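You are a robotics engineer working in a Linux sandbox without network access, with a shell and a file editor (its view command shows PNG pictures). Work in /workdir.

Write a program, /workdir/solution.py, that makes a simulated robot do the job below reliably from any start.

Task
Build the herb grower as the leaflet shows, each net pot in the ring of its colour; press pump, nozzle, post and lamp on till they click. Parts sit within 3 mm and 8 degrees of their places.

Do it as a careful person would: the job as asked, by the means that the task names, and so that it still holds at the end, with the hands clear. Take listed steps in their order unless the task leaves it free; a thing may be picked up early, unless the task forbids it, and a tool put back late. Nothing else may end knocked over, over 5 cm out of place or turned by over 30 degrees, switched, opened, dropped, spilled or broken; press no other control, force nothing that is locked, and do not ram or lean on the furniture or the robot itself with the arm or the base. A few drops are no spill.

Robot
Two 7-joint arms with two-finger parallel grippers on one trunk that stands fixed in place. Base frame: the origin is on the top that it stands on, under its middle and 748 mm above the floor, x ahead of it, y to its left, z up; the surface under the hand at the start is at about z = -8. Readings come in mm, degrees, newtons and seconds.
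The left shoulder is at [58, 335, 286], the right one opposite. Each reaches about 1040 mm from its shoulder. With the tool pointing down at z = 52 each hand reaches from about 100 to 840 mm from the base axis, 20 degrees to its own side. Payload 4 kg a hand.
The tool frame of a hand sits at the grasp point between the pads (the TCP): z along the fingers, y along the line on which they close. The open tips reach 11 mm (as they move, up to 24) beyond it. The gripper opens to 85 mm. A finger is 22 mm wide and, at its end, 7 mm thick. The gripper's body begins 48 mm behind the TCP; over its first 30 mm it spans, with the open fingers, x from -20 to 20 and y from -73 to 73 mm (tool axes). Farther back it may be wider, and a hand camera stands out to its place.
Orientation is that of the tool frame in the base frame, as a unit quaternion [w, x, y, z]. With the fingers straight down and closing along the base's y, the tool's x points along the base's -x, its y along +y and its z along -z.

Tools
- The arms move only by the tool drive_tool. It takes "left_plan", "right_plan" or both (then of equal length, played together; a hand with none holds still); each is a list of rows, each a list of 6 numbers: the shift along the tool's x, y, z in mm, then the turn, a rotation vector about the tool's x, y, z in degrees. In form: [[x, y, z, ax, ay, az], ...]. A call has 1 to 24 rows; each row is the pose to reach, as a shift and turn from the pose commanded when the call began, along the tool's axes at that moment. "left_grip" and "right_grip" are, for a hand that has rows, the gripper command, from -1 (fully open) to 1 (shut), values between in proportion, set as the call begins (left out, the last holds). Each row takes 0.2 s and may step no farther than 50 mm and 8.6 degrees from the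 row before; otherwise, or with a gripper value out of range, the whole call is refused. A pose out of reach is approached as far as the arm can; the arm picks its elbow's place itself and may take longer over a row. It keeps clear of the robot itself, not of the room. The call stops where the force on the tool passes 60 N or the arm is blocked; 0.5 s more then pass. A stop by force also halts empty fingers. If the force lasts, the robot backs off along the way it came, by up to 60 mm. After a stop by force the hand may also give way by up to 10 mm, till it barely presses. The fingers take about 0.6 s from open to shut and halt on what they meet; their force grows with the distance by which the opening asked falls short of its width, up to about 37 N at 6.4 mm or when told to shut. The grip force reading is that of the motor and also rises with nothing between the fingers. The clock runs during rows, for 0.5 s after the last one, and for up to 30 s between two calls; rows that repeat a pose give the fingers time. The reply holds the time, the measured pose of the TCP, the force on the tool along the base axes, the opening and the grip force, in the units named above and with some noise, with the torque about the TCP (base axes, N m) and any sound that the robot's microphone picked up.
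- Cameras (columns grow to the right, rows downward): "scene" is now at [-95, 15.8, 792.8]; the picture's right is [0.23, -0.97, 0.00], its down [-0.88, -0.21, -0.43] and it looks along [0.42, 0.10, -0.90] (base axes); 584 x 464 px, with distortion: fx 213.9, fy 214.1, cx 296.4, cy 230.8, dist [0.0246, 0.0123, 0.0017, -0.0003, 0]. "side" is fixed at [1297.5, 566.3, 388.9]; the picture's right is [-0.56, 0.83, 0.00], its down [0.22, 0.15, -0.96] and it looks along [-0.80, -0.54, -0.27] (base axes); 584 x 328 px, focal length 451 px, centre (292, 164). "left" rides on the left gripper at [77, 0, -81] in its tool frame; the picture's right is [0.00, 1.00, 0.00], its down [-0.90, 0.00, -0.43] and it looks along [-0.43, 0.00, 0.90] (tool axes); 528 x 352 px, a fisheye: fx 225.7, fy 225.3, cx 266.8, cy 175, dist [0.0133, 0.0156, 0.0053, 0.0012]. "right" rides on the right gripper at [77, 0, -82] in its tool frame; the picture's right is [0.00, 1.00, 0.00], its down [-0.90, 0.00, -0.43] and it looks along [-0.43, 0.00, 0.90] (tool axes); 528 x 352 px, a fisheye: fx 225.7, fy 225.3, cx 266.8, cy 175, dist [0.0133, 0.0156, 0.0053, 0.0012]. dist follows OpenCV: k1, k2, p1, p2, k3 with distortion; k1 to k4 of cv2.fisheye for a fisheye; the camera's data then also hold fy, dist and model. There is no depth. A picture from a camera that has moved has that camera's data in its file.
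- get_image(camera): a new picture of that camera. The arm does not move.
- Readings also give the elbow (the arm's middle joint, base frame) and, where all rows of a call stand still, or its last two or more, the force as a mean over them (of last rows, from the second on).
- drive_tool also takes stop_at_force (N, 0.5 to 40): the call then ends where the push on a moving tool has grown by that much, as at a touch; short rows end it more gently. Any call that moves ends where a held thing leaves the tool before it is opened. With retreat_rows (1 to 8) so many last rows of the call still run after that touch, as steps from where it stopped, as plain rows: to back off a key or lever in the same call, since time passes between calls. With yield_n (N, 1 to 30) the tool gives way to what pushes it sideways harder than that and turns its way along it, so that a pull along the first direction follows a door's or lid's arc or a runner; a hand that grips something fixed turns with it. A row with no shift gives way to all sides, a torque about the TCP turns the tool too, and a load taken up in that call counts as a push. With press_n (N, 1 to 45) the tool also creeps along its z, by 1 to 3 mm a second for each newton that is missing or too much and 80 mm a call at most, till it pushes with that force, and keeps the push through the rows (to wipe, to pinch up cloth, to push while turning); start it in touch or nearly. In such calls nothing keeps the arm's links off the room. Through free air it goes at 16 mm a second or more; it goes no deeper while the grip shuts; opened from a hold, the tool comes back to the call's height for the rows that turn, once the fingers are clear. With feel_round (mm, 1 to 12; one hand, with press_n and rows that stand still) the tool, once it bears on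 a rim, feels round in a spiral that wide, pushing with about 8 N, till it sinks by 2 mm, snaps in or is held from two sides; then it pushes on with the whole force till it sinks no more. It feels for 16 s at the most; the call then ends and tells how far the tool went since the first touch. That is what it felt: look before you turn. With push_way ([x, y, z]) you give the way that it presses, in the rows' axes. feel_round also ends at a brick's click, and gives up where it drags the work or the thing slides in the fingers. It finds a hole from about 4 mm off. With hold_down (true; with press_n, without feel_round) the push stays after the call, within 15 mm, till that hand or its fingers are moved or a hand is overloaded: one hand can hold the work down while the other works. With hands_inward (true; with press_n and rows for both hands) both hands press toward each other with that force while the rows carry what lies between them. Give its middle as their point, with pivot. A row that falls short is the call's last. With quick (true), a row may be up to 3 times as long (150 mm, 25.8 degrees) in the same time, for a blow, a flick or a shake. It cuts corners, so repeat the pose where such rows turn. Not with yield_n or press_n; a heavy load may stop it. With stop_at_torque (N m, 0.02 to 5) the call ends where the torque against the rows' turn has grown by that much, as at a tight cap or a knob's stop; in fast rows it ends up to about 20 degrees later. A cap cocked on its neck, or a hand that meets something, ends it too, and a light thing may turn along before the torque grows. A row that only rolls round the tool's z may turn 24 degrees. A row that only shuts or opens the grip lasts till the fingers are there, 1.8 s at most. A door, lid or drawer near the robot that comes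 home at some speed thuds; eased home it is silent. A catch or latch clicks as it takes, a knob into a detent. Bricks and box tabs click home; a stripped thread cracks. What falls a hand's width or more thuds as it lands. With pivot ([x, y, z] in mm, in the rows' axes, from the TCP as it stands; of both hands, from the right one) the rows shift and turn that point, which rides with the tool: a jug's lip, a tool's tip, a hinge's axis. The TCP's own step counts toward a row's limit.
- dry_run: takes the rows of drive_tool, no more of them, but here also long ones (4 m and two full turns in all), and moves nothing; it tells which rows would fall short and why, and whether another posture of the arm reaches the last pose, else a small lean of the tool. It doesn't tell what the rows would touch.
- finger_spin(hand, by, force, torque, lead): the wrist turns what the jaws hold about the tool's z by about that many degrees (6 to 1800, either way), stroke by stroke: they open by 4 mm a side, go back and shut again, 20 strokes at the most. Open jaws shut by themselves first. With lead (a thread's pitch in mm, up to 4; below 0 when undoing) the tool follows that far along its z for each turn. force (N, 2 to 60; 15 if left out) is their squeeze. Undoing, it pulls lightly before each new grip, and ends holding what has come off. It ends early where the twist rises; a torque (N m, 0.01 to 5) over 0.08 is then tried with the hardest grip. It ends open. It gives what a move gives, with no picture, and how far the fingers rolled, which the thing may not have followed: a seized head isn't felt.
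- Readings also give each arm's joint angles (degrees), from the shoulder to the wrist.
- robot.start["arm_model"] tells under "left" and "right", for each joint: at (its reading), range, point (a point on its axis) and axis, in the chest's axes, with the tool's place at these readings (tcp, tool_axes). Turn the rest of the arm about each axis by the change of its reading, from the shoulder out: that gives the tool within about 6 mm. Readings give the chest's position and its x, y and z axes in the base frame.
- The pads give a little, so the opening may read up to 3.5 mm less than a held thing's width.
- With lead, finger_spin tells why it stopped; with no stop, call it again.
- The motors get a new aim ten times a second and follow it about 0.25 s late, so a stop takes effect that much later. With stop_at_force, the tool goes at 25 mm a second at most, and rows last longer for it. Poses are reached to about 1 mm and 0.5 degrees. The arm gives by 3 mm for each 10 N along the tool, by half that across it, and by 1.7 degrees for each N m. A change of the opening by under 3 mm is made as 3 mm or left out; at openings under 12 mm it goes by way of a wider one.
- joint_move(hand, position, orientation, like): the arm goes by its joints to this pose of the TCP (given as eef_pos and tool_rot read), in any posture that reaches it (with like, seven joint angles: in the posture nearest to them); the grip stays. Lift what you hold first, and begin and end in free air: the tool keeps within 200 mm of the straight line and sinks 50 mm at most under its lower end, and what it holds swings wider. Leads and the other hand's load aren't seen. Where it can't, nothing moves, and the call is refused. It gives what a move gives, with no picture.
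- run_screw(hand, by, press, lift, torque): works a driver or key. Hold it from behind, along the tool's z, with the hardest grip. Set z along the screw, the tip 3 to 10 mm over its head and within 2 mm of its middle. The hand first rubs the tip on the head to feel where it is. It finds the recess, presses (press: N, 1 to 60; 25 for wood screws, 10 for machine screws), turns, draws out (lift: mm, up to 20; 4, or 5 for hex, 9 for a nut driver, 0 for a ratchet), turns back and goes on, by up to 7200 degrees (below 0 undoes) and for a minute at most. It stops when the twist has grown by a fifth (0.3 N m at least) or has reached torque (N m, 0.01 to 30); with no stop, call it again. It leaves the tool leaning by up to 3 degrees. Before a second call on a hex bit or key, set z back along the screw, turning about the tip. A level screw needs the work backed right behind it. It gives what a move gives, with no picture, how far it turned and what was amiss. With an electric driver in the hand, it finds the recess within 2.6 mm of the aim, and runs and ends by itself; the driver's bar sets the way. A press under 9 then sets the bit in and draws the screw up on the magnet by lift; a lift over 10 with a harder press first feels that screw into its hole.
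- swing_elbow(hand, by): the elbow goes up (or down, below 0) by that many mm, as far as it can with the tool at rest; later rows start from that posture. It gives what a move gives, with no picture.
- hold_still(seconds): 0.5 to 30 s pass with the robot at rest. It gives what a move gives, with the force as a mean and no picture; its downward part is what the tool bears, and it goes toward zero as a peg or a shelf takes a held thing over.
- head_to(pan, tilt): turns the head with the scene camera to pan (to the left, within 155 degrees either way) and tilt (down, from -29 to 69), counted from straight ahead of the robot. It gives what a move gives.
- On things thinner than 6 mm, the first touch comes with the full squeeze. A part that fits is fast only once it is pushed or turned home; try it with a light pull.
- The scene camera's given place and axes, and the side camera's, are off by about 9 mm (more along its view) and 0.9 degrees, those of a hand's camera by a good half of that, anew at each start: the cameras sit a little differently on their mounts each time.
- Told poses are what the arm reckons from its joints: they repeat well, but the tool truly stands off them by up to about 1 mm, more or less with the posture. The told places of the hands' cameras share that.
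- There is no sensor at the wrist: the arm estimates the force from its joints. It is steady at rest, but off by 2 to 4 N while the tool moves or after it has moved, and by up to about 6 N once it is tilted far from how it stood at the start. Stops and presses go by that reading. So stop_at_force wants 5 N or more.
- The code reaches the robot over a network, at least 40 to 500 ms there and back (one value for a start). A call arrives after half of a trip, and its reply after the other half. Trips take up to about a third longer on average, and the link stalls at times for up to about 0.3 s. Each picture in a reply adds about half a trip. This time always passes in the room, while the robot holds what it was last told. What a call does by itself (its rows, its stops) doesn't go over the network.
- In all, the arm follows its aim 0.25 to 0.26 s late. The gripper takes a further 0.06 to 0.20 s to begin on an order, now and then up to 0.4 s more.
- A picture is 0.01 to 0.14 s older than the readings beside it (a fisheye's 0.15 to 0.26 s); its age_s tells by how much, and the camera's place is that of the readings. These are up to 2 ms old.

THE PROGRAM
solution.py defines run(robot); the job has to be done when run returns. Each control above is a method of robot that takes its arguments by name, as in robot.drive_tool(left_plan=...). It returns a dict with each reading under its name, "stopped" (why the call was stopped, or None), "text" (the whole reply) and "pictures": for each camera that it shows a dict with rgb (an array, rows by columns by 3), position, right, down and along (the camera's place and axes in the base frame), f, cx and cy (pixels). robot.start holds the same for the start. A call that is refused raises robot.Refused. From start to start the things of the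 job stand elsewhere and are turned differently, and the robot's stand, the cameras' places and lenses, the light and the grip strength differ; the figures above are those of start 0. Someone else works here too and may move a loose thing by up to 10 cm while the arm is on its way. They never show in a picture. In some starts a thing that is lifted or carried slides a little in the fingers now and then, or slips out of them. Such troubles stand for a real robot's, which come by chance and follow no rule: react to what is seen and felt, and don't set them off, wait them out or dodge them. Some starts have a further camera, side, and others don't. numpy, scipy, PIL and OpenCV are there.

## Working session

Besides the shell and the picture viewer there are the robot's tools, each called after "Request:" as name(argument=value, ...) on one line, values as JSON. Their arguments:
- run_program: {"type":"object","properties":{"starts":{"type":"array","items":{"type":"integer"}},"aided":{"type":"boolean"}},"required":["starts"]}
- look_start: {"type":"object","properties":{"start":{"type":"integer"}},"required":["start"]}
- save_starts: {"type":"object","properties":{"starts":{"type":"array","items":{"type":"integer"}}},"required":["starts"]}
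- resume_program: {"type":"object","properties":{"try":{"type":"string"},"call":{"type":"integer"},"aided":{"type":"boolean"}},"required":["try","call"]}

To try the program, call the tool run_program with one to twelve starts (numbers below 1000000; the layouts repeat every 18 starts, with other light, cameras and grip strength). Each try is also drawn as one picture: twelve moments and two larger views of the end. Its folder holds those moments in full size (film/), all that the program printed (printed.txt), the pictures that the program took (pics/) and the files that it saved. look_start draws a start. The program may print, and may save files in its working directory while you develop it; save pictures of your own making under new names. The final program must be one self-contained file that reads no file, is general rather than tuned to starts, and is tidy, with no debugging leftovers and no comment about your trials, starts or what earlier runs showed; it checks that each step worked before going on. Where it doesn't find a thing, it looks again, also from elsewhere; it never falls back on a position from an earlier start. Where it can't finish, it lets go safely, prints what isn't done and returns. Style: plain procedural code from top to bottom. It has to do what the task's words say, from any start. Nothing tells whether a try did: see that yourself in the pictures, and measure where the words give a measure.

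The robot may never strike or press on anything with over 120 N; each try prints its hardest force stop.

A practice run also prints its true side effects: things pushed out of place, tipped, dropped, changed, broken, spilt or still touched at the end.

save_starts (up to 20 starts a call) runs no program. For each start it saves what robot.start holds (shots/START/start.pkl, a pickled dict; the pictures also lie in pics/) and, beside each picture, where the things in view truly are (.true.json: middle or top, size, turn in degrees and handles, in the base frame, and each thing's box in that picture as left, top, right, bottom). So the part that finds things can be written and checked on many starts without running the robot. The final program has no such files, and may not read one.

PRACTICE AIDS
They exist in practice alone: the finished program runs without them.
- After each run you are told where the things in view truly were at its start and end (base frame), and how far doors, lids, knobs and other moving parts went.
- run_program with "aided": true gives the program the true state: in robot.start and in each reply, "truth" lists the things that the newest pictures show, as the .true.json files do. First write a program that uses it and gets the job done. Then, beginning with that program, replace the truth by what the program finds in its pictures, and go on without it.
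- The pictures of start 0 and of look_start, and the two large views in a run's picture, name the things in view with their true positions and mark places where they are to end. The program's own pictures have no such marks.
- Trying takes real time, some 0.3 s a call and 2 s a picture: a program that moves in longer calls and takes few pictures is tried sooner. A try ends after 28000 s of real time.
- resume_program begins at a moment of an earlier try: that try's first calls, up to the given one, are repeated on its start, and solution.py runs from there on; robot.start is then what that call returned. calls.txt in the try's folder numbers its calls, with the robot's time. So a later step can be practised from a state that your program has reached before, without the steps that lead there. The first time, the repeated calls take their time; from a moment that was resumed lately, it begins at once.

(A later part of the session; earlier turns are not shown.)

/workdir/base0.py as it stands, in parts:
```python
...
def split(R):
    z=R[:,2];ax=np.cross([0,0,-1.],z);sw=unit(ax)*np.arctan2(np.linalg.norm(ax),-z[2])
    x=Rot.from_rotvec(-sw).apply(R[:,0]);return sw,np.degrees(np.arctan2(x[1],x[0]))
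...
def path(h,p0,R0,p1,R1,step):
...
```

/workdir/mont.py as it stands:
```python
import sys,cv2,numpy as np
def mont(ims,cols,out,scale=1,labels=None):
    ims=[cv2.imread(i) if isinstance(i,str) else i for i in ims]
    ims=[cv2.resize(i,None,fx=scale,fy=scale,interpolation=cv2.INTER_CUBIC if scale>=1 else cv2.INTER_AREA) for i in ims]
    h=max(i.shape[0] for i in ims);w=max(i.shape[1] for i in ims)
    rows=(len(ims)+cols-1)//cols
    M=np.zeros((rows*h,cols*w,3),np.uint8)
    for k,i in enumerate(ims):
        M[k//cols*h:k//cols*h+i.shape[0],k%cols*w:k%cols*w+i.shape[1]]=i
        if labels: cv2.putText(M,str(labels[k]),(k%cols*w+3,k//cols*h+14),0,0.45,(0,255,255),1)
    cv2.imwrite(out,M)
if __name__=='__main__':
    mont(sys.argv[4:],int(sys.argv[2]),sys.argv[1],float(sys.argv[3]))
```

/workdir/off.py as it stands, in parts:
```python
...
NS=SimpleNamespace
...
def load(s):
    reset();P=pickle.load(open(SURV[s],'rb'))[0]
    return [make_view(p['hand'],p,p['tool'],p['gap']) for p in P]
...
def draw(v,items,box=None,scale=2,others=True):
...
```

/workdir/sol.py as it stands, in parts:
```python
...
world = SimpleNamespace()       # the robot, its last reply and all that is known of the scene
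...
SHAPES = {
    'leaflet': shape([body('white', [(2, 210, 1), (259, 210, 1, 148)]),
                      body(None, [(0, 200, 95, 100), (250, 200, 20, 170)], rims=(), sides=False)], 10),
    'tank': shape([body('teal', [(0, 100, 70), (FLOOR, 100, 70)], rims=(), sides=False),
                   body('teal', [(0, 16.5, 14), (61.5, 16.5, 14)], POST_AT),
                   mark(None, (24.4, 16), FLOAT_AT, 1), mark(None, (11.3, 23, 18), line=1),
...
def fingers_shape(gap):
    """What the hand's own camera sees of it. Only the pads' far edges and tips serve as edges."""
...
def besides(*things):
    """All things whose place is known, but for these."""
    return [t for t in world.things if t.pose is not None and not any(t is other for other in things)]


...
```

```bash
cd /workdir; sed -n '/===== pump/,$p' runs/010_start6/log.txt | head -120 | cut -c1-210
```

```text
===== pump call 37 table -2.7
<plan_move pump PLAN pump left cost 0.0 seat True gaps 42/60/60 from [435.0 122.4 32.6 |0.0 0.0 y-94.6] to [474.8 -34.0 35.6 |0.0 0.0 y-2.5]  
>take PLAN pump left cost 0.0 seat True gaps 42/60/60 from [435.0 122.4 32.6 |0.0 0.0 y-94.6] to [474.8 -34.0 35.6 |0.0 0.0 y-2.5]
 #38 93.2s drive l n7 [435.1 123.0 175.2 |0.2 0.1 y-94.8] F [ 1.2 -1.9 -1.4] gap 85.3/0  
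 view 39 left
  <best_fit pump (0.50, [435.7 123.9 -2.7 |0.0 -0.0 y175.0])  
 <track pump True [435.7 123.9 -2.7 |0.0 -0.0 y175.0] d[-0.6 -1.5 -0.0 |-0.0 0.0 y-0.4] 
  <best_fit tank (0.79, [475.7 -32.4 -2.7 |-0.0 0.0 y87.7])  
 <track tank True [475.7 -32.4 -2.7 |-0.0 0.0 y87.7] d[1.7 -0.9 0.0 |-0.0 0.0 y0.2] 
  <best_fit leaflet (0.80, [300.7 -13.8 -2.4 |0.0 -0.0 y80.4])  
 <track leaflet True [300.7 -13.8 -2.4 |0.0 -0.0 y80.4] d[5.2 0.7 0.0 |-0.0 -0.0 y-0.1] 
<take False  
<plan_move pump PLAN pump left cost 0.0 seat True gaps 42/60/60 from [435.7 123.9 32.6 |0.0 -0.0 y-95.0] to [475.7 -32.4 35.6 |-0.0 0.0 y-2.3]  
>take PLAN pump left cost 0.0 seat True gaps 42/60/60 from [435.7 123.9 32.6 |0.0 -0.0 y-95.0] to [475.7 -32.4 35.6 |-0.0 0.0 y-2.3]
 #40 95.2s drive l n3 [435.5 123.8 150.5 |-0.2 0.0 y-94.6] F [ 1.8 -1.6  0.1] gap 85.3/0  
 view 41 left
  <best_fit pump (0.48, [435.5 123.6 -2.7 |0.0 0.0 y175.5])  
 <track pump True [435.5 123.6 -2.7 |0.0 0.0 y175.5] d[0.2 0.3 0.0 |-0.0 -0.0 y0.5] 
  <best_fit tank (0.76, [475.2 -33.0 -2.7 |-0.0 0.0 y87.6])  
 <track tank True [475.2 -33.0 -2.7 |-0.0 0.0 y87.6] d[-0.6 0.6 -0.0 |-0.0 0.0 y-0.2] 
  <best_fit leaflet (0.80, [300.5 -14.5 -2.4 |0.0 -0.0 y80.4])  
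 <track leaflet True [300.5 -14.5 -2.4 |0.0 -0.0 y80.4] d[-0.7 0.1 -0.0 |0.0 0.0 y-0.0] 
  <best_fit post (0.66, [410.3 179.0 7.3 |16.5 88.5 y79.5])  
 <track post True [410.3 179.0 7.3 |16.5 88.5 y79.5] d[0.6 0.0 -0.4 |0.0 -0.1 y0.0] 
  <best_fit dome (0.80, [507.6 110.5 -2.7 |-0.0 -0.0 y2.4])  
 <track dome True [507.6 110.5 -2.7 |-0.0 -0.0 y2.4] d[0.8 0.7 0.0 |-0.0 0.0 y0.7] 
 #42 97.1s drive l n5 [436.0 123.4 140.1 |-0.2 0.0 y-94.6] F [ 2.  -0.6  0.7] gap 60.3/0  
 #43 102.4s drive l n24 [435.6 123.3 32.8 |0.2 0.1 y-94.8] F [ 0.6 -1.4  0.3] gap 60.3/0  
 #44 104.0s drive l n1 [435.7 123.2 32.9 |0.2 0.1 y-94.8] F [ 0.5 -1.5  0.2] gap 42.1/35  
 #45 105.9s drive l n6 [434.9 123.8 121.1 |0.2 0.1 y-94.8] F [ 2.6 -1.  -1.9] gap 42.1/35  
<take True  
>put PLAN pump left cost 0.0 seat True gaps 42/60/60 from hand to [475.7 -32.4 35.6 |-0.0 0.0 y-2.3]
 #46 109.4s drive l n14 [477.3 -32.8 121.3 |-0.1 0.2 y-2.6] F [-0.5 -0.3 -0.8] gap 42.1/36  
 #47 111.0s swing l n0 [477.5 -32.3 121.3 |-0.2 0.1 y-2.6] F [-0.3 -1.  -1.8] gap 42.1/36  
 view 48 left
  <best_fit pump (0.67, [477.3 -32.6 86.5 |-0.1 -1.2 y-92.4])  
 <measure_load left None in tool d [-0.3  0.  -0.8] rot [0.1 1.1 0.1] 
  <best_fit tank (0.74, [474.1 -33.8 -3.4 |-0.0 0.0 y87.6])  
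 <track tank True [474.1 -33.8 -3.4 |-0.0 0.0 y87.6] d[-0.9 1.1 -0.7 |-0.0 0.0 y0.0] 
 #49 112.4s drive l n3 [475.8 -32.9 120.5 |0.1 1.1 y-2.3] F [ 1.  -0.4 -1.9] gap 42.1/35  
 #50 114.2s drive l n6 [474.8 -33.2 50.7 |-0.2 1.5 y-2.3] F [-0.6 -0.4  0.1] gap 42.1/36  
 view 51 left
  <best_fit pump (0.50, [472.8 -33.4 10.3 |0.4 5.0 y-92.0])  
 <measure_load left None in tool d [1.  0.1 5.6] rot [ 0.3 -4.8 -0.1] 
  <best_fit tank (0.78, [474.4 -34.1 -2.2 |-0.0 0.0 y87.5])  
 <track tank True [474.4 -34.1 -2.2 |-0.0 0.0 y87.5] d[-0.2 -0.3 1.2 |0.0 -0.0 y-0.1] 
 #52 115.6s drive l n3 [473.4 -32.7 54.3 |-0.9 -3.6 y-2.8] F [-0.2 -0.3 -1.7] gap 42.1/35  
 #53 117.7s drive l n8 [473.5 -33.3 44.7 |-0.3 -3.4 y-2.8] F [-0.5  0.   2.2] gap 42.1/35  STOP stopped in row 8 (left hand): the force on the tool changed by as much as was asked; the c
 >press left 38.16
  #54 118.7s drive l n2 [473.6 -33.4 44.3 |-0.3 -3.4 y-2.8] F [-1.   0.4  5.9] gap 42.1/36  
  #55 119.7s drive l n2 [473.6 -34.0 44.0 |-0.3 -3.4 y-2.8] F [-2.7  2.  11.7] gap 42.1/35  
  #56 120.7s drive l n2 [473.5 -34.0 43.6 |-0.4 -3.5 y-2.6] F [-4.   2.2 16.1] gap 42.1/36  
  #57 121.6s drive l n2 [473.9 -33.4 43.0 |-0.3 -3.2 y-2.8] F [-3.   0.6 18.2] gap 42.1/36 HEARD snap 
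  #58 122.8s drive l n3 [473.9 -33.4 43.0 |-0.3 -3.1 y-2.8] F [-0.5 -0.6  3.3] gap 42.1/36  
 <press True  
 #59 124.0s drive l n1 [473.7 -33.4 42.4 |-0.3 -3.1 y-2.8] F [-0.1 -0.8  0.2] gap 60.1/0  
 #60 125.7s drive l n5 [474.0 -33.4 105.6 |-0.4 -3.2 y-2.6] F [ 0.1  0.4 -2.6] gap 60.1/0  
<put True  
view 61 left
>sits_right pump pump [1]
  <best_fit tank (0.72, [475.5 -34.3 -3.2 |-0.0 0.0 y87.4])  
 <track tank True [475.5 -34.3 -3.2 |-0.0 0.0 y87.4] d[-0.2 -1.1 -0.9 |0.0 -0.0 y-0.1] 
 <best_fit pump (0.47, [474.9 -33.7 1.1 |0.8 -0.2 y87.2])  
<sits_right (0.47, [0.6 0.7 1.3 |-0.2 -0.8 y-0.2])  
===== nozzle call 61 table -3.2
<plan_move nozzle PLAN nozzle left cost 0.2 seat True gaps 28/46/46 from [614.9 -22.3 35.6 |0.0 0.0 y-84.1] to [475.5 -34.3 69.2 |-0.0 0.0 y27.4]  
>take PLAN nozzle left cost 0.2 seat True gaps 28/46/46 from [614.9 -22.3 35.6 |0.0 0.0 y-84.1] to [475.5 -34.3 69.2 |-0.0 0.0 y27.4]
 #62 130.0s drive l n13 [615.0 -22.6 95.7 |-0.1 0.2 y-84.1] F [-0.1 -1.2 -0.4] gap 84.8/0  
 view 63 left
  <best_fit nozzle (0.81, [614.9 -21.4 -3.2 |0.0 -0.0 y6.1])  
 <track nozzle True [614.9 -21.4 -3.2 |0.0 -0.0 y6.1] d[0.0 1.0 -0.0 |-0.0 -0.0 y0.3] 
  <best_fit tank (0.64, [473.8 -33.2 -3.2 |-0.0 0.0 y87.2])  
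 <track tank True [473.8 -33.2 -3.2 |-0.0 0.0 y87.2] d[1.1 1.7 0.0 |-0.0 -0.0 y-0.2] 
  <best_fit cap (0.83, [640.6 23.6 -3.2 |-0.0 0.0 y-5.2])  
 <track cap True [640.6 23.6 -3.2 |-0.0 0.0 y-5.2] d[0.2 1.0 0.0 |-0.0 0.0 y-0.6] 
  <best_fit pellet (0.83, [607.5 -61.2 -3.2 |-0.0 -0.0 y4.7])  
 <track pellet True [607.5 -61.2 -3.2 |-0.0 -0.0 y4.7] d[0.0 0.1 0.0 |-0.0 -0.0 y-1.6] 
 #64 131.8s drive l n5 [614.9 -21.4 85.7 |0.2 -0.3 y-84.1] F [ 0.7 -0.8  0.3] gap 46.0/0  
 #65 134.9s drive l n13 [614.6 -21.3 35.3 |0.0 -0.0 y-83.8] F [ 1.  -0.6 -0.1] gap 46.0/0  
 #66 136.6s drive l n1 [614.6 -21.3 35.3 |0.0 -0.0 y-83.8] F [ 1.  -0.5 -0.2] gap 27.6/35  
 #67 138.5s drive l n6 [614.2 -21.9 123.6 |0.0 -0.0 y-83.8] F [ 0.2  0.  -1.5] gap 27.6/35  
<take True  
>put PLAN nozzle left cost 0.2 seat True gaps 28/46/46 from hand to [475.5 -34.3 69.2 |-0.0 0.0 y27.4]
 #68 142.4s drive l n16 [476.0 -34.8 123.9 |-0.1 0.1 y27.5] F [ 2.1 -0.8  0.7] gap 27.6/36  
 view 69 left
  <best_fit nozzle (0.78, [476.2 -34.8 86.4 |0.2 -0.8 y117.5])  
 <measure_load left None in tool d [-0.   0.3 -1. ] rot [-0.1  1.   0. ] 
  <best_fit tank (0.79, [475.4 -34.3 -3.7 |-0.0 0.0 y87.4])  
 <track tank True [475.4 -34.3 -3.7 |-0.0 0.0 y87.4] d[-1.0 -1.6 -0.6 |0.0 -0.0 y0.2] 
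 #70 143.8s drive l n3 [477.8 -34.6 123.3 |-0.4 1.1 y27.5] F [ 1.3 -0.1  0.1] gap 27.6/36  
 #71 145.1s drive l n4 [476.8 -35.9 88.0 |-0.4 1.1 y27.5] F [ 1.  -0.5  1. ] gap 27.6/36  
 view 72 left
  <best_fit nozzle (0.70, [476.6 -35.9 50.6 |-0.2 0.3 y117.5])  
 <measure_load left None in tool d [ 0.3 -0.1 -0. ] rot [-0.1 -0.2  0. ] 
  <best_fit tank (0.74, [475.5 -34.4 -3.0 |-0.0 0.0 y87.5])  
 <track tank True [475.5 -34.4 -3.0 |-0.0 0.0 y87.5] d[-0.1 -0.2 0.7 |0.0 -0.0 y0.1] 
 #73 146.4s drive l n3 [477.5 -35.6 84.5 |-0.2 0.5 y28.0] F [ 0.4 -0.2 -0.1] gap 27.6/36  
 #74 147.9s drive l n10 [477.1 -34.8 82.2 |-0.2 0.7 y28.0] F [-0.4  0.1  0.7] gap 27.6/36  STOP stopped in row 5 (left hand): the force on the tool changed by as much as was asked; the c
 #75 149.1s drive l n3 [477.8 -36.1 88.2 |-0.1 0.6 y27.5] F [ 0.1  0.8 -2.4] gap 27.6/36  
 #76 150.3s drive l n3 [477.2 -35.3 88.2 |-0.4 1.1 y27.5] F [ 0.7  0.8 -1.6] gap 27.6/36  
 #77 151.5s drive l n3 [477.2 -35.5 88.4 |-0.1 0.6 y28.0] F [ 1.1  0.9 -1.8] gap 27.6/35  
 view 78 left
  <best_fit nozzle (0.72, [477.3 -35.6 51.4 |-0.0 -0.2 y118.0])  
 <measure_load left None in tool d [-0.1  0.2 -0.5] rot [-0.  -0.1  0. ] 
  <best_fit tank (0.77, [475.7 -34.7 -2.9 |-0.0 0.0 y87.4])  
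 <track tank True [475.7 -34.7 -2.9 |-0.0 0.0 y87.4] d[-0.3 -0.2 0.1 |0.0 -0.0 y-0.0] 
 #79 152.8s drive l n3 [477.5 -36.2 84.3 |-0.1 0.6 y27.5] F [ 1.1  0.4 -0.6] gap 27.6/36  
 #80 154.3s drive l n10 [477.5 -36.3 83.4 |-0.1 0.6 y27.5] F [ 1.5 -0.3 -0.6] gap 27.6/36  STOP stopped in row 5 (left hand): the force on the tool changed by as much as was asked; the c
 #81 155.4s drive l n3 [477.1 -36.0 87.0 |0.2 1.2 y27.5] F [ 1.1 -0.3 -1.8] gap 27.6/36  
 #82 156.6s drive l n3 [477.4 -35.2 87.9 |-0.5 0.5 y27.8] F [ 1.3 -0.5 -1.7] gap 27.6/35  
 #83 157.8s drive l n3 [477.8 -35.9 87.0 |-0.0 0.6 y27.8] F [ 1.6 -0.9 -1.2] gap 27.6/36  
 view 84 left
  <best_fit nozzle (0.75, [477.9 -35.8 50.2 |0.1 -0.2 y117.7])  
 <measure_load left None in tool d [ 0.1 -0.1 -0.1] rot [-0.   0.1  0. ] 
  <best_fit tank (0.76, [475.5 -34.7 -3.0 |0.0 0.0 y87.4])  
 <track tank True [475.5 -34.7 -3.0 |0.0 0.0 y87.4] d[0.0 0.2 -0.1 |0.0 -0.0 y0.0] 
 #85 159.1s drive l n3 [478.1 -35.7 84.9 |-0.1 1.0 y27.8] F [ 1.8 -1.4 -0.4] gap 27.6/35  
 #86 160.6s drive l n10 [478.3 -36.2 83.5 |-0.1 1.0 y27.9] F [ 2.  -1.   0.4] gap 27.6/36  STOP stopped in row 4 (left hand): the force on the tool changed by as much as was asked; the c
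 #87 161.7s drive l n3 [478.5 -35.9 87.2 |-0.1 0.8 y27.5] F [ 1.  -0.9 -1.9] gap 27.6/36  
 #88 162.9s drive l n3 [477.2 -35.3 86.8 |-0.1 0.8 y27.5] F [ 2.1 -0.9 -1.6] gap 27.6/36  
```

```bash
cd /workdir && cat >> off.py <<'EOF'
def lv(run,n,post=False):
    """load view n of a run and set world to the snapshot"""
    d,st=pickle.load(open(f'/workdir/runs/{run}/views/{n:04d}.pkl','rb'))
    vars(world).update(st);v=NS(**d);v.rgb=v.rgb.astype(np.float32);v.colours={};v.fingers=fingers_shape(v.gap);v.loads=[]
    h=world.held[v.hand]
    if h: v.loads=[(SHAPES[h.thing.kind],v.tool@h.pose)]
    return v
def vnums(run): return sorted(int(os.path.basename(f)[:4]) for f in glob.glob(f'/workdir/runs/{run}/views/*.pkl'))
EOF
cat > sv.py <<'EOF'
from off import *
# sv.py out cols scale box|- overlay(0/1) run:n,n,n ...
out,cols,scale,box,ov=sys.argv[1:6];ims=[];L=[]
box=None if box=='-' else tuple(map(int,box.split(',')))
for a in sys.argv[6:]:
    run,ns=a.split(':');run=run.replace('_','_start')
    for n in map(int,ns.split(',')):
        v=lv(run,n);ims.append(draw(v,(besides()+v.loads) if ov=='1' else [],box,float(scale)));L.append(f'{run} {n}')
mont(ims,int(cols),f'v/{out}.png',1,L)
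EOF
python sv.py a 2 1.5 - 1 010_6:48,51,61,72; sed -n '/===== pump/,$p' runs/010_start16/log.txt | grep -v best_fit | head -70 | cut -c1-190
```

```text
===== pump call 37 table -0.3
<plan_move pump PLAN pump left cost 0.4 seat True gaps 42/60/60 from [399.5 141.2 35.0 |-0.0 0.0 y-97.0] to [464.6 -19.5 38.0 |0.0 0.0 y-16.0]  
>take PLAN pump left cost 0.4 seat True gaps 42/60/60 from [399.5 141.2 35.0 |-0.0 0.0 y-97.0] to [464.6 -19.5 38.0 |0.0 0.0 y-16.0]
 #38 94.2s drive l n7 [400.1 141.4 174.3 |-0.0 -0.3 y-97.4] F [ 1.  -0.3  0.9] gap 85.3/0  
 view 39 left
 <track pump True [399.3 141.3 -0.3 |-0.0 0.0 y-6.5] d[-0.2 0.0 -0.0 |0.0 -0.0 y0.4] 
 <track tank True [464.9 -19.5 -0.3 |0.0 0.0 y74.4] d[0.1 -0.3 -0.0 |0.0 0.0 y0.4] 
 <track leaflet True [283.0 0.5 -0.3 |-0.0 -0.0 y90.0] d[2.8 0.6 0.0 |-0.0 -0.0 y0.1] 
 <track post True [404.6 191.2 9.7 |9.0 89.5 y84.3] d[-0.2 0.0 -0.0 |0.0 -0.0 y0.0] 
 #40 96.0s drive l n5 [399.3 141.3 163.9 |-0.2 0.2 y-96.5] F [2. 0. 2.] gap 60.5/0  
 #41 101.3s drive l n24 [398.9 141.8 47.9 |0.1 -0.1 y-96.3] F [ 0.7 -0.1  2.4] gap 60.5/0  
 #42 102.8s drive l n4 [399.1 141.8 35.3 |0.1 -0.1 y-96.3] F [2.4 0.1 0.8] gap 60.5/0  
 #43 104.5s drive l n1 [399.2 141.8 35.5 |0.1 -0.2 y-96.3] F [2.5 0.  0.5] gap 42.0/36  
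 #44 106.4s drive l n6 [399.2 141.9 124.0 |0.1 -0.2 y-96.3] F [ 0.3 -0.3 -0.4] gap 42.0/35  
<take True  
>put PLAN pump left cost 0.4 seat True gaps 42/60/60 from hand to [464.6 -19.5 38.0 |0.0 0.0 y-16.0]
 #45 109.5s drive l n12 [464.0 -20.2 122.1 |0.4 0.4 y-16.0] F [-0.3  0.1 -1. ] gap 42.0/35  
 view 46 left
 <measure_load left None in tool d [-0.1  0.4 -0.7] rot [-0.1  0.5  0.1] 
 <track tank False [464.9 -19.5 -0.3 |0.0 0.0 y74.4] d[0.0 0.0 0.0 |-0.0 0.0 y-0.0] 
 #47 110.9s drive l n3 [464.8 -18.7 122.8 |0.4 0.4 y-15.5] F [ 0.7 -1.  -1.2] gap 42.0/35  
 #48 112.7s drive l n6 [464.3 -19.6 53.1 |0.4 0.4 y-15.5] F [1.1 1.3 0.3] gap 42.0/35  
 view 49 left
 <measure_load left None in tool d [-0.7 -0.5 -4.9] rot [ 0.2 10.3 -0.2] 
 <track tank False [464.9 -19.5 -0.3 |0.0 0.0 y74.4] d[0.0 0.0 0.0 |-0.0 0.0 y-0.0] 
 #50 114.5s drive l n4 [465.9 -19.4 45.8 |3.2 10.4 y-16.0] F [ 1.4 -0.5  1.3] gap 42.0/35  
 #51 116.0s drive l n8 [466.1 -20.3 43.5 |3.0 10.6 y-16.2] F [1.9 1.5 1.8] gap 42.0/35  STOP stopped in row 5 (left hand): the force on the tool changed by as much as was asked; the c
 #52 117.2s drive l n3 [466.3 -20.4 48.9 |2.8 10.5 y-15.7] F [1.2 1.2 0.9] gap 42.0/35  
 #53 118.3s drive l n3 [466.1 -19.6 48.4 |3.2 10.7 y-16.0] F [0.3 0.3 0.7] gap 42.0/36  
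 #54 119.5s drive l n3 [466.5 -20.5 49.3 |3.2 10.7 y-16.0] F [0.9 1.  0.5] gap 42.0/35  
 view 55 left
 <measure_load left None in tool d [-0.6  0.   3.7] rot [ 0.  10.9 -0. ] 
 <track tank False [464.9 -19.5 -0.3 |0.0 0.0 y74.4] d[0.0 0.0 0.0 |-0.0 0.0 y-0.0] 
 #56 121.2s drive l n4 [470.0 -21.2 47.9 |5.5 20.6 y-15.8] F [ 0.5  0.2 -0.6] gap 42.0/35  
 #57 123.2s drive l n8 [470.5 -21.2 40.5 |6.0 20.8 y-15.8] F [1.1 1.4 1.5] gap 42.0/35  STOP stopped in row 7 (left hand): the force on the tool changed by as much as was asked; the c
 >press left 32.36
  #58 124.2s drive l n2 [470.5 -21.2 40.4 |6.0 20.9 y-15.8] F [2.1 1.1 5.7] gap 42.0/36  
  #59 125.2s drive l n2 [470.8 -21.2 40.4 |6.2 21.0 y-15.7] F [ 1.2  1.  10.7] gap 42.0/36  
  #60 126.2s drive l n2 [471.0 -21.3 40.2 |6.2 21.2 y-15.7] F [ 0.7  1.3 16.9] gap 42.0/35  
  #61 127.2s drive l n2 [471.3 -21.6 40.2 |6.1 20.7 y-16.4] F [ 0.3  2.7 20.8] gap 42.0/35  
  #62 128.2s drive l n2 [471.8 -21.7 40.1 |6.1 20.6 y-15.9] F [ 2.2  1.8 23.9] gap 42.0/36  
  #63 129.2s drive l n2 [472.1 -21.8 39.7 |6.1 20.9 y-15.5] F [ 2.5  2.7 29.2] gap 42.0/36  
  #64 130.2s drive l n2 [472.4 -22.0 38.3 |5.9 20.7 y-15.6] F [ 1.7  2.  32.2] gap 42.0/36  
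  #65 131.1s drive l n2 [472.4 -21.9 37.6 |5.7 20.3 y-15.9] F [ 2.2  2.4 34.7] gap 42.0/35  
  #66 132.1s drive l n2 [472.4 -21.9 37.6 |5.7 20.3 y-15.9] F [ 1.8  3.2 40.1] gap 42.0/35  
  #67 133.1s drive l n2 [472.4 -22.0 37.1 |5.4 19.7 y-15.9] F [-1.   5.6 45.7] gap 42.0/36  
  #68 134.1s drive l n2 [472.6 -22.1 37.3 |5.3 19.9 y-15.5] F [ 4.5  7.6 43.2] gap 42.0/35  
  #69 135.1s drive l n2 [472.4 -21.9 37.8 |5.7 20.6 y-16.1] F [-0.1 -1.9 44.9] gap 42.0/35  
  #70 136.0s drive l n2 [472.3 -22.0 37.6 |5.9 20.8 y-15.9] F [ 1.   4.1 47.7] gap 42.0/36  
  #71 137.0s drive l n2 [472.4 -22.0 37.6 |5.9 20.7 y-15.9] F [ 3.   2.7 48.8] gap 42.0/35  
  #72 138.1s drive l n2 [472.4 -22.0 37.5 |5.8 20.6 y-15.9] F [ 5.   1.6 49.4] gap 42.0/35  
  #73 139.0s drive l n2 [472.3 -22.1 37.4 |5.7 20.5 y-15.7] F [ 3.   2.2 53.3] gap 42.0/35  
  #74 140.8s drive l n6 [471.3 -21.3 37.4 |5.7 20.9 y-15.8] F [2.7 1.7 0.2] gap 42.0/35  
 <press False  
 #75 141.8s drive l n1 [471.4 -21.3 37.4 |5.7 20.7 y-15.8] F [3.1 1.1 0.3] gap 60.1/0  
 #76 143.6s drive l n5 [471.6 -21.8 109.7 |5.7 20.7 y-15.8] F [1.5 0.7 1.4] gap 60.1/0  
 >press_with_tips pump left
  #77 145.2s drive l n5 [464.6 -19.6 87.8 |0.1 0.2 y-15.9] F [ 1.6 -0.1  2. ] gap 14.7/0  
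  #78 148.7s drive l n15 [465.2 -19.9 60.2 |0.3 -0.2 y-15.9] F [2.1 0.2 2.2] gap 14.7/0  STOP stopped in row 15 (left hand): the force on the tool changed by as much as was asked; the 
  >press left 54.63
   #79 149.7s drive l n2 [465.2 -20.0 60.1 |0.2 -0.1 y-15.9] F [0.9 1.4 7.1] gap 14.7/0  
   #80 150.7s drive l n2 [465.8 -20.6 60.1 |0.1 -0.2 y-15.9] F [ 0.2  0.9 12.2] gap 14.7/0  
   #81 151.7s drive l n2 [465.8 -20.7 60.0 |0.2 -0.1 y-15.9] F [-0.1  1.4 16.9] gap 14.7/0  
   #82 152.7s drive l n2 [465.8 -20.6 60.0 |0.1 -0.2 y-15.9] F [-0.9  1.4 21.8] gap 14.7/0  
   #83 153.7s drive l n2 [465.8 -20.9 60.0 |0.3 -0.2 y-15.9] F [-3.5  2.7 27.2] gap 15.1/2  
   #84 154.8s drive l n2 [465.7 -21.0 59.9 |0.2 -0.3 y-15.9] F [-2.9  2.7 31.6] gap 15.5/2  
   #85 155.8s drive l n2 [465.7 -20.9 59.9 |0.2 -0.3 y-15.9] F [-3.7  2.6 36.4] gap 15.5/2  
   #86 157.0s drive l n2 [465.7 -20.8 59.9 |-0.0 -0.3 y-15.9] F [-2.6  1.1 40.7] gap 15.1/1  
   #87 158.0s drive l n2 [465.6 -21.1 59.9 |0.3 -0.5 y-15.9] F [-3.1  1.2 42.3] gap 15.5/3  
   #88 159.0s drive l n2 [465.7 -21.1 59.9 |0.3 -0.4 y-15.9] F [-1.8  1.3 44.7] gap 15.5/3  
```

View /workdir/v/a.png

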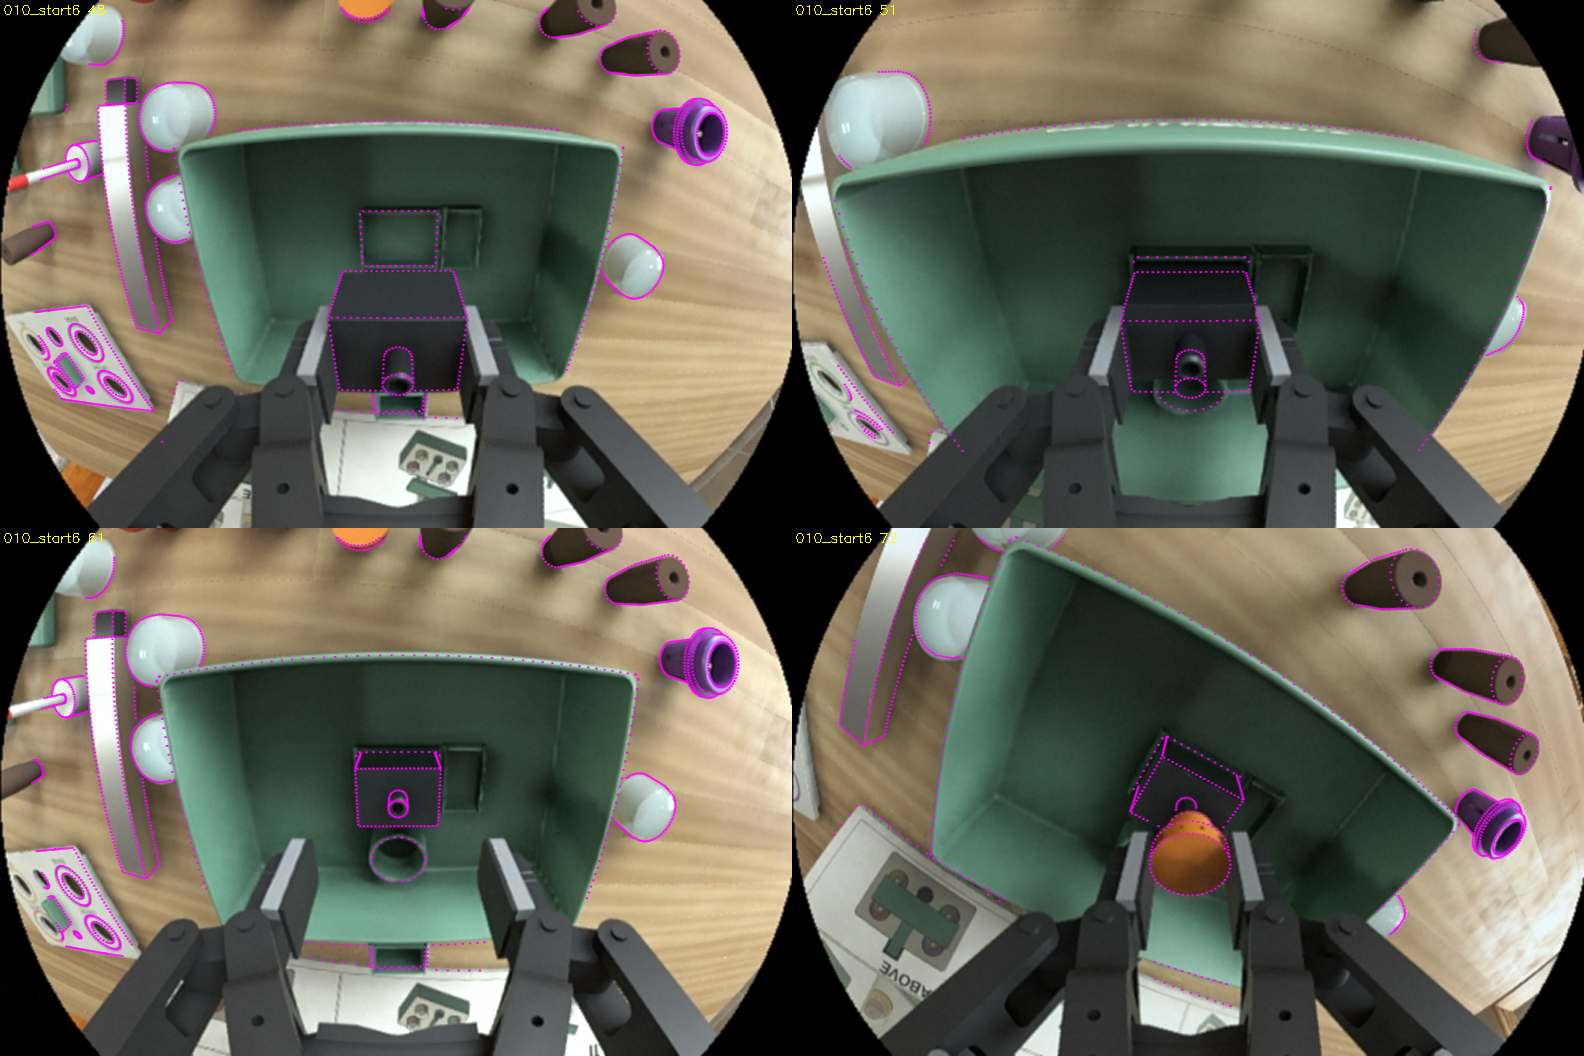

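```bash
cd /workdir && python sv.py a 2 1.3 - 1 010_16:39,46,49,55; sed -n '/===== pump/,$p' runs/010_start15/log.txt | grep -v best_fit | grep -v '<track [dlcp][oeae]' | head -64 | cut -c1-170
```

```text
===== pump call 38 table -0.4
<plan_move pump PLAN pump left cost 6.4 seat False gaps 42/60/60 from [427.3 74.4 28.9 |23.0 -19.3 y-130.0] to [420.0 -472.7 27.3 |-60.0 0.0 y-90.0]  cpu1.4
>take PLAN pump left cost 6.4 seat False gaps 42/60/60 from [427.3 74.4 28.9 |23.0 -19.3 y-130.0] to [420.0 -472.7 27.3 |-60.0 0.0 y-90.0]
 #39 103.6s drive l n14 [427.4 73.5 104.2 |22.4 -19.5 y-130.2] F [2.6 2.7 0. ] gap 85.0/0  
 view 40 left
 <track pump True [444.7 96.3 15.6 |69.4 -57.3 y-39.6] d[-0.7 0.0 -0.3 |0.0 0.5 y0.0] 
 <track tank True [524.4 -101.8 -0.4 |-0.0 0.0 y80.2] d[2.0 -2.1 -0.0 |0.0 0.0 y0.2] 
 #41 105.9s drive l n5 [426.9 75.3 93.6 |23.3 -18.9 y-129.3] F [ 1.6 -0.1 -0.1] gap 60.5/0  
 #42 109.6s drive l n15 [426.9 75.3 29.0 |23.2 -19.1 y-129.7] F [2.1 2.1 0.3] gap 60.5/0  
 #43 111.5s drive l n1 [426.8 75.2 29.2 |23.0 -19.0 y-129.6] F [2.3 2.4 0.5] gap 42.1/40  
 #44 113.6s drive l n6 [426.3 74.3 116.9 |23.0 -19.0 y-129.6] F [ 1.4  0.6 -0.1] gap 42.1/40  
<take True  
>put PLAN pump left cost 6.4 seat False gaps 42/60/60 from hand to [420.0 -472.7 27.3 |-60.0 0.0 y-90.0]
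 #45 118.2s drive l n18 [419.7 -471.8 114.5 |-59.9 0.0 y-90.1] F [ 3.   0.8 -0.8] gap 42.1/41  
 #46 122.3s swing l n0 [419.6 -471.8 115.4 |-59.8 0.2 y-90.2] F [ 2.1  1.  -2. ] gap 42.1/40  
 view 47 left
 <measure_load left None in tool d [-0.2  0.6  0.2] rot [-0.4  1.  -0.1] 
 #48 124.1s drive l n3 [419.7 -472.5 114.6 |-59.1 -0.5 y-90.2] F [ 1.5  1.4 -2. ] gap 42.1/40  
 #49 126.1s drive l n6 [420.9 -471.9 42.4 |-59.6 -0.5 y-89.8] F [ 1.1  0.7 -1.2] gap 42.1/40  
 view 50 left
 <measure_load left None in tool d [-0.   0.3  0.1] rot [-0.1 -1.  -0.2] 
 #51 127.8s drive l n3 [420.0 -472.4 40.5 |-60.0 -0.6 y-90.0] F [ 1.4  1.3 -1.3] gap 42.1/40  
 #52 130.2s drive l n8 [420.8 -472.6 28.1 |-60.1 -0.5 y-90.0] F [1.6 0.5 2.4] gap 42.1/41  
 #53 131.3s drive l n1 [420.2 -472.3 26.3 |-60.0 -0.8 y-90.3] F [ 1.4  0.9 -2.2] gap 60.1/0  
 #54 133.4s drive l n6 [420.6 -472.7 107.2 |-60.0 -0.8 y-90.3] F [ 1.7  0.3 -2.6] gap 60.1/0  
<put True  
<plan_move pump PLAN pump right cost 0.8 seat True gaps 32/50/50 from [420.0 -486.0 38.1 |-0.0 -0.0 y0.0] to [524.4 -101.8 41.1 |-0.0 0.0 y80.2]  
>take PLAN pump right cost 0.8 seat True gaps 32/50/50 from [420.0 -486.0 38.1 |-0.0 -0.0 y0.0] to [524.4 -101.8 41.1 |-0.0 0.0 y80.2]
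 #55 140.6s drive l n24 [403.0 408.2 226.4 |-7.7 0.0 y-55.0] F [ 1.8  0.9 -1.1] gap 60.1/0  
 #56 142.3s drive l n5 [399.8 539.2 300.8 |-0.1 0.2 y-49.8] F [ 0.3  1.8 -0.1] gap 60.1/0  
 #57 145.1s drive r n9 [419.7 -486.1 126.1 |-0.1 0.5 y-0.3] F [ 1.2 -0.6  0.6] gap 85.0/0  
 view 58 right
 <track pump True [419.9 -486.6 -0.4 |0.0 -0.0 y0.4] d[-0.1 -0.6 0.0 |0.0 -0.0 y0.4] 
 #59 147.3s drive r n5 [419.9 -486.9 116.2 |0.1 0.0 y0.6] F [-0.9  0.5  1.7] gap 50.3/0  
 #60 151.6s drive r n18 [420.1 -486.2 37.4 |0.1 0.0 y0.6] F [1.5 1.8 1.9] gap 50.3/0  
 #61 153.4s drive r n1 [420.1 -486.3 37.5 |0.1 0.0 y0.6] F [0.7 2.1 2.5] gap 32.0/40  
 #62 155.5s drive r n6 [420.0 -486.0 125.9 |0.0 -0.2 y0.6] F [ 2.2  1.6 -0.4] gap 32.0/40  
<take True  
>put PLAN pump right cost 0.8 seat True gaps 32/50/50 from hand to [524.4 -101.8 41.1 |-0.0 0.0 y80.2]
 #63 159.0s drive r n13 [525.2 -101.5 125.2 |-0.1 0.1 y80.1] F [0.  0.5 0. ] gap 32.0/41  
 view 64 right
 <measure_load right None in tool d [-1.2 -0.3 -0.4] rot [-0.  -0.5 -0.3] 
 <track tank True [522.1 -104.2 -0.4 |-0.0 0.0 y80.0] d[-2.7 1.9 0.0 |0.0 0.0 y-0.2] 
 #65 160.8s drive r n3 [522.3 -102.9 125.0 |0.4 0.2 y80.1] F [ 0.6 -0.2  0.1] gap 32.0/40  
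 #66 162.8s drive r n6 [522.4 -103.2 56.2 |0.5 -0.2 y79.6] F [ 1.1 -0.4  1.4] gap 32.0/41  
 view 67 right
 <measure_load right None in tool d [0.2 0.  0.2] rot [-0.1  0.3  0. ] 
 <track tank True [522.3 -104.0 -0.8 |-0.0 0.0 y80.0] d[0.2 -0.2 -0.4 |0.0 0.0 y0.0] 
 #68 164.6s drive r n3 [522.5 -103.1 53.2 |0.4 0.3 y80.1] F [-0.4 -0.3  0.3] gap 32.0/40  
 #69 166.9s drive r n8 [522.8 -103.1 43.0 |0.4 0.3 y80.1] F [0.3 0.9 2.6] gap 32.0/40  STOP stopped in row 8 (right hand): the force on the tool changed by as much as was
 >press right 36.91
  #70 168.0s drive r n2 [523.0 -103.1 42.9 |0.3 0.2 y80.1] F [-1.   0.1  7.6] gap 32.0/40  
  #71 169.2s drive r n2 [523.2 -103.1 42.8 |0.3 0.2 y80.1] F [-3.1 -0.8 13.4] gap 32.0/40  
  #72 170.3s drive r n2 [523.2 -103.2 42.7 |0.3 0.1 y80.1] F [-3.2 -1.1 18.3] gap 32.0/40  
  #73 171.5s drive r n2 [523.1 -103.2 42.6 |0.4 0.0 y80.0] F [-3.  -1.6 21.3] gap 32.0/40  
  #74 172.7s drive r n2 [523.3 -103.3 42.1 |0.4 0.6 y80.0] F [-3.8 -3.  22.1] gap 32.0/40 HEARD snap 
  #75 174.0s drive r n3 [523.4 -103.0 41.8 |0.4 0.6 y80.1] F [ 0.2 -1.3  2.7] gap 32.0/40 HEARD pop 
 <press True  
 #76 175.2s drive r n1 [523.6 -103.4 42.1 |0.4 0.6 y80.0] F [1.3 1.3 1. ] gap 49.5/0  
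 #77 177.1s drive r n5 [523.5 -102.9 108.6 |0.4 0.6 y80.0] F [-0.1  0.  -1.5] gap 49.9/0 HEARD snap 
<put True  
view 78 right
>sits_right pump pump [1]
 <track tank True [518.4 -102.7 -0.6 |-0.0 0.0 y80.4] d[0.6 4.1 0.1 |0.0 0.0 y0.3] 
```

View /workdir/v/a.png

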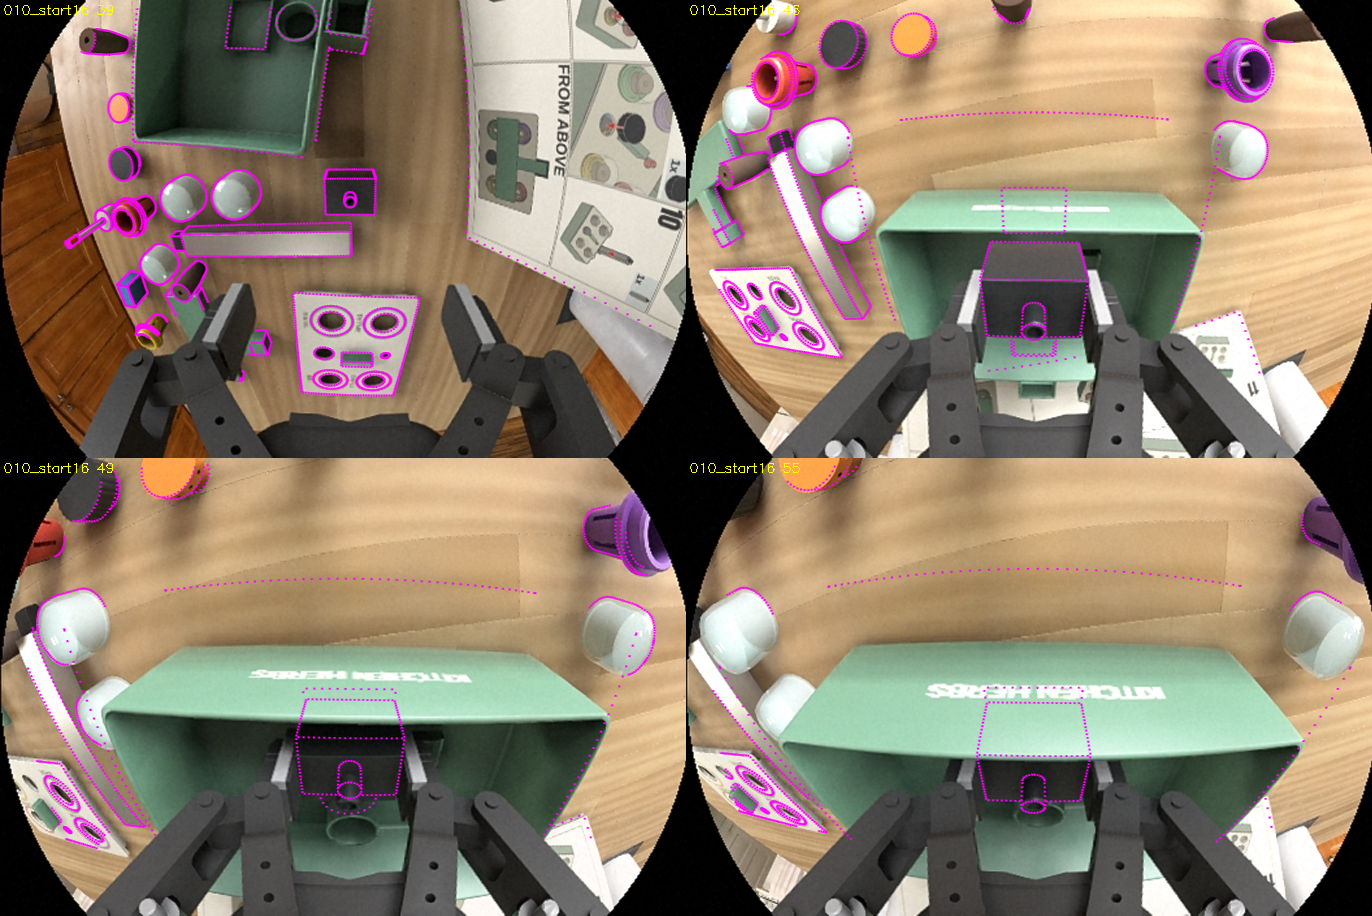

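```bash
cd /workdir && sed -n '/===== nozzle/,$p' runs/010_start15/log.txt | grep -E 'STOP|HEARD|track tank|best_fit nozzle|put|press' | head -40 | cut -c1-140; grep -c . runs/010_start15/log.txt; grep END runs/010_*/log.txt
```

```text
  <best_fit nozzle (0.68, [609.2 -213.9 -0.6 |-0.0 0.0 y-3.1])  
 <track tank True [515.0 -101.3 -0.6 |-0.0 0.0 y80.3] d[0.9 3.5 -0.0 |-0.0 -0.0 y-0.0] 
>put PLAN nozzle right cost 0.3 seat True gaps 28/41/46 from hand to [518.4 -102.7 71.8 |-0.0 0.0 y40.4]
  <best_fit nozzle (0.72, [519.2 -101.7 88.4 |0.3 -0.3 y40.1])  
 <track tank True [517.8 -102.3 -0.8 |-0.0 0.0 y80.3] d[-0.6 -2.9 -0.2 |0.0 -0.0 y-0.0] 
  <best_fit nozzle (0.68, [521.7 -103.8 53.5 |0.4 -0.3 y40.1])  
 <track tank True [517.6 -102.0 -0.4 |-0.0 0.0 y80.4] d[0.3 0.2 0.4 |0.0 -0.0 y0.0] 
 #91 200.5s drive r n10 [520.9 -102.5 85.9 |-0.8 0.4 y40.4] F [-0.8  1.   0.5] gap 27.7/40  STOP stopped in row 4 (right hand): the force on
  <best_fit nozzle (0.68, [521.0 -103.6 53.5 |-0.2 0.1 y40.0])  
 <track tank True [517.5 -102.4 -0.4 |-0.0 0.0 y80.3] d[-0.4 0.0 0.1 |0.0 -0.0 y-0.0] 
 #97 207.9s drive r n10 [520.9 -103.7 85.9 |-0.6 -0.1 y40.4] F [1.2 0.8 3.6] gap 27.7/40  STOP stopped in row 4 (right hand): the force on t
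  <best_fit nozzle (0.70, [520.7 -104.6 53.3 |0.1 -0.3 y40.5])  
 <track tank True [517.4 -102.4 -0.5 |-0.0 0.0 y80.4] d[-0.0 0.1 -0.2 |0.0 -0.0 y0.0] 
 #103 215.4s drive r n10 [522.1 -104.0 86.0 |-0.8 0.4 y40.4] F [1.3 0.  1.7] gap 27.7/40  STOP stopped in row 5 (right hand): the force on t
  <best_fit nozzle (0.71, [520.7 -103.1 53.1 |-0.1 0.2 y40.5])  
 <track tank True [517.5 -102.3 -0.5 |0.0 0.0 y80.3] d[0.2 -0.1 0.0 |0.0 -0.0 y-0.0] 
 #109 222.7s drive r n10 [518.7 -104.8 86.0 |-0.8 0.4 y40.3] F [0.8 0.5 3.2] gap 27.7/40  STOP stopped in row 4 (right hand): the force on t
  <best_fit nozzle (0.72, [521.0 -104.0 53.3 |0.0 0.1 y40.5])  
 <track tank True [517.7 -102.4 -0.4 |0.0 0.0 y80.3] d[-0.1 -0.2 0.1 |0.0 -0.0 y-0.0] 
 #115 230.1s drive r n10 [520.8 -102.7 86.1 |-0.8 0.4 y40.4] F [-0.7 -1.3  1.7] gap 27.7/40  STOP stopped in row 4 (right hand): the force o
  <best_fit nozzle (0.71, [521.5 -103.9 52.7 |0.2 -0.3 y40.0])  
 <track tank True [517.5 -102.2 -0.7 |0.0 0.0 y80.4] d[0.1 0.3 -0.3 |0.0 -0.0 y0.0] 
 #121 237.4s drive r n10 [520.4 -105.5 86.0 |-0.8 0.4 y40.5] F [0.1 0.8 1.5] gap 27.7/41  STOP stopped in row 4 (right hand): the force on t
<put False  
>put PLAN nozzle right cost 0.4 seat True gaps 28/33/41 from hand to [517.3 -103.2 69.6 |-0.8 -0.4 y80.2]
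  <best_fit nozzle (0.40, [517.8 -102.2 87.8 |0.0 -0.2 y80.3])  
 <track tank True [518.2 -102.5 -0.6 |0.0 0.0 y80.3] d[-0.2 -0.8 0.2 |0.0 0.0 y-0.0] 
  <best_fit nozzle (0.43, [517.7 -102.1 53.3 |-0.4 0.2 y80.7])  
 <track tank True [518.2 -102.6 -0.5 |0.0 0.0 y80.3] d[-0.1 -0.0 0.1 |0.0 0.0 y0.0] 
 #130 250.1s drive r n10 [517.6 -102.4 81.6 |-0.2 -0.5 y80.0] F [0.5 0.4 0.9] gap 27.7/41  STOP stopped in row 6 (right hand): the force on 
  <best_fit nozzle (0.45, [518.0 -102.8 52.1 |0.0 0.1 y80.2])  
 <track tank True [518.3 -103.5 -0.9 |-0.0 0.0 y80.2] d[-0.9 -0.3 -0.4 |0.0 0.0 y-0.1] 
 #136 257.7s drive r n10 [517.8 -103.7 82.8 |-0.4 -0.2 y80.1] F [0.7 0.4 0.2] gap 27.7/40  STOP stopped in row 5 (right hand): the force on 
  <best_fit nozzle (0.43, [518.7 -104.1 52.8 |0.2 0.2 y80.3])  
 <track tank True [518.3 -104.3 -0.7 |-0.0 0.0 y80.1] d[-0.8 -0.2 0.2 |0.0 0.0 y-0.1] 
 #142 265.1s drive r n9 [518.7 -104.6 85.4 |-0.1 -0.7 y79.7] F [ 0.7  1.8 -1. ] gap 27.7/40  STOP stopped in row 4 (right hand): the force o
  <best_fit nozzle (0.48, [518.2 -104.8 53.5 |-0.2 -0.3 y79.8])  
 <track tank True [518.1 -104.2 -0.8 |-0.0 0.0 y80.1] d[0.1 0.2 -0.1 |0.0 0.0 y-0.1] 
 #148 272.8s drive r n10 [517.1 -104.3 82.5 |-0.2 -0.3 y80.2] F [2.  0.3 0.6] gap 27.7/40  STOP stopped in row 5 (right hand): the force on 
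  <best_fit nozzle (0.47, [518.0 -104.0 53.5 |0.4 0.3 y80.0])  
724
runs/010_start15/log.txt:END calls 398 clock 593.1 real 743 cpu 47
runs/010_start16/log.txt:END calls 103 clock 197.7 real 250 cpu 45
runs/010_start6/log.txt:END calls 383 clock 500.8 real 645 cpu 40
```

```bash
cd /workdir && python - <<'EOF'
from off import *
print(vnums('010_start15')[15:26])
EOF
python sv.py a 2 1.3 - 1 010_15:64,67,78,$(python -c "
from off import *
print(vnums('010_start15')[24])")
```

```text
[40, 47, 50, 58, 64, 67, 78, 80, 86, 89, 95]
```

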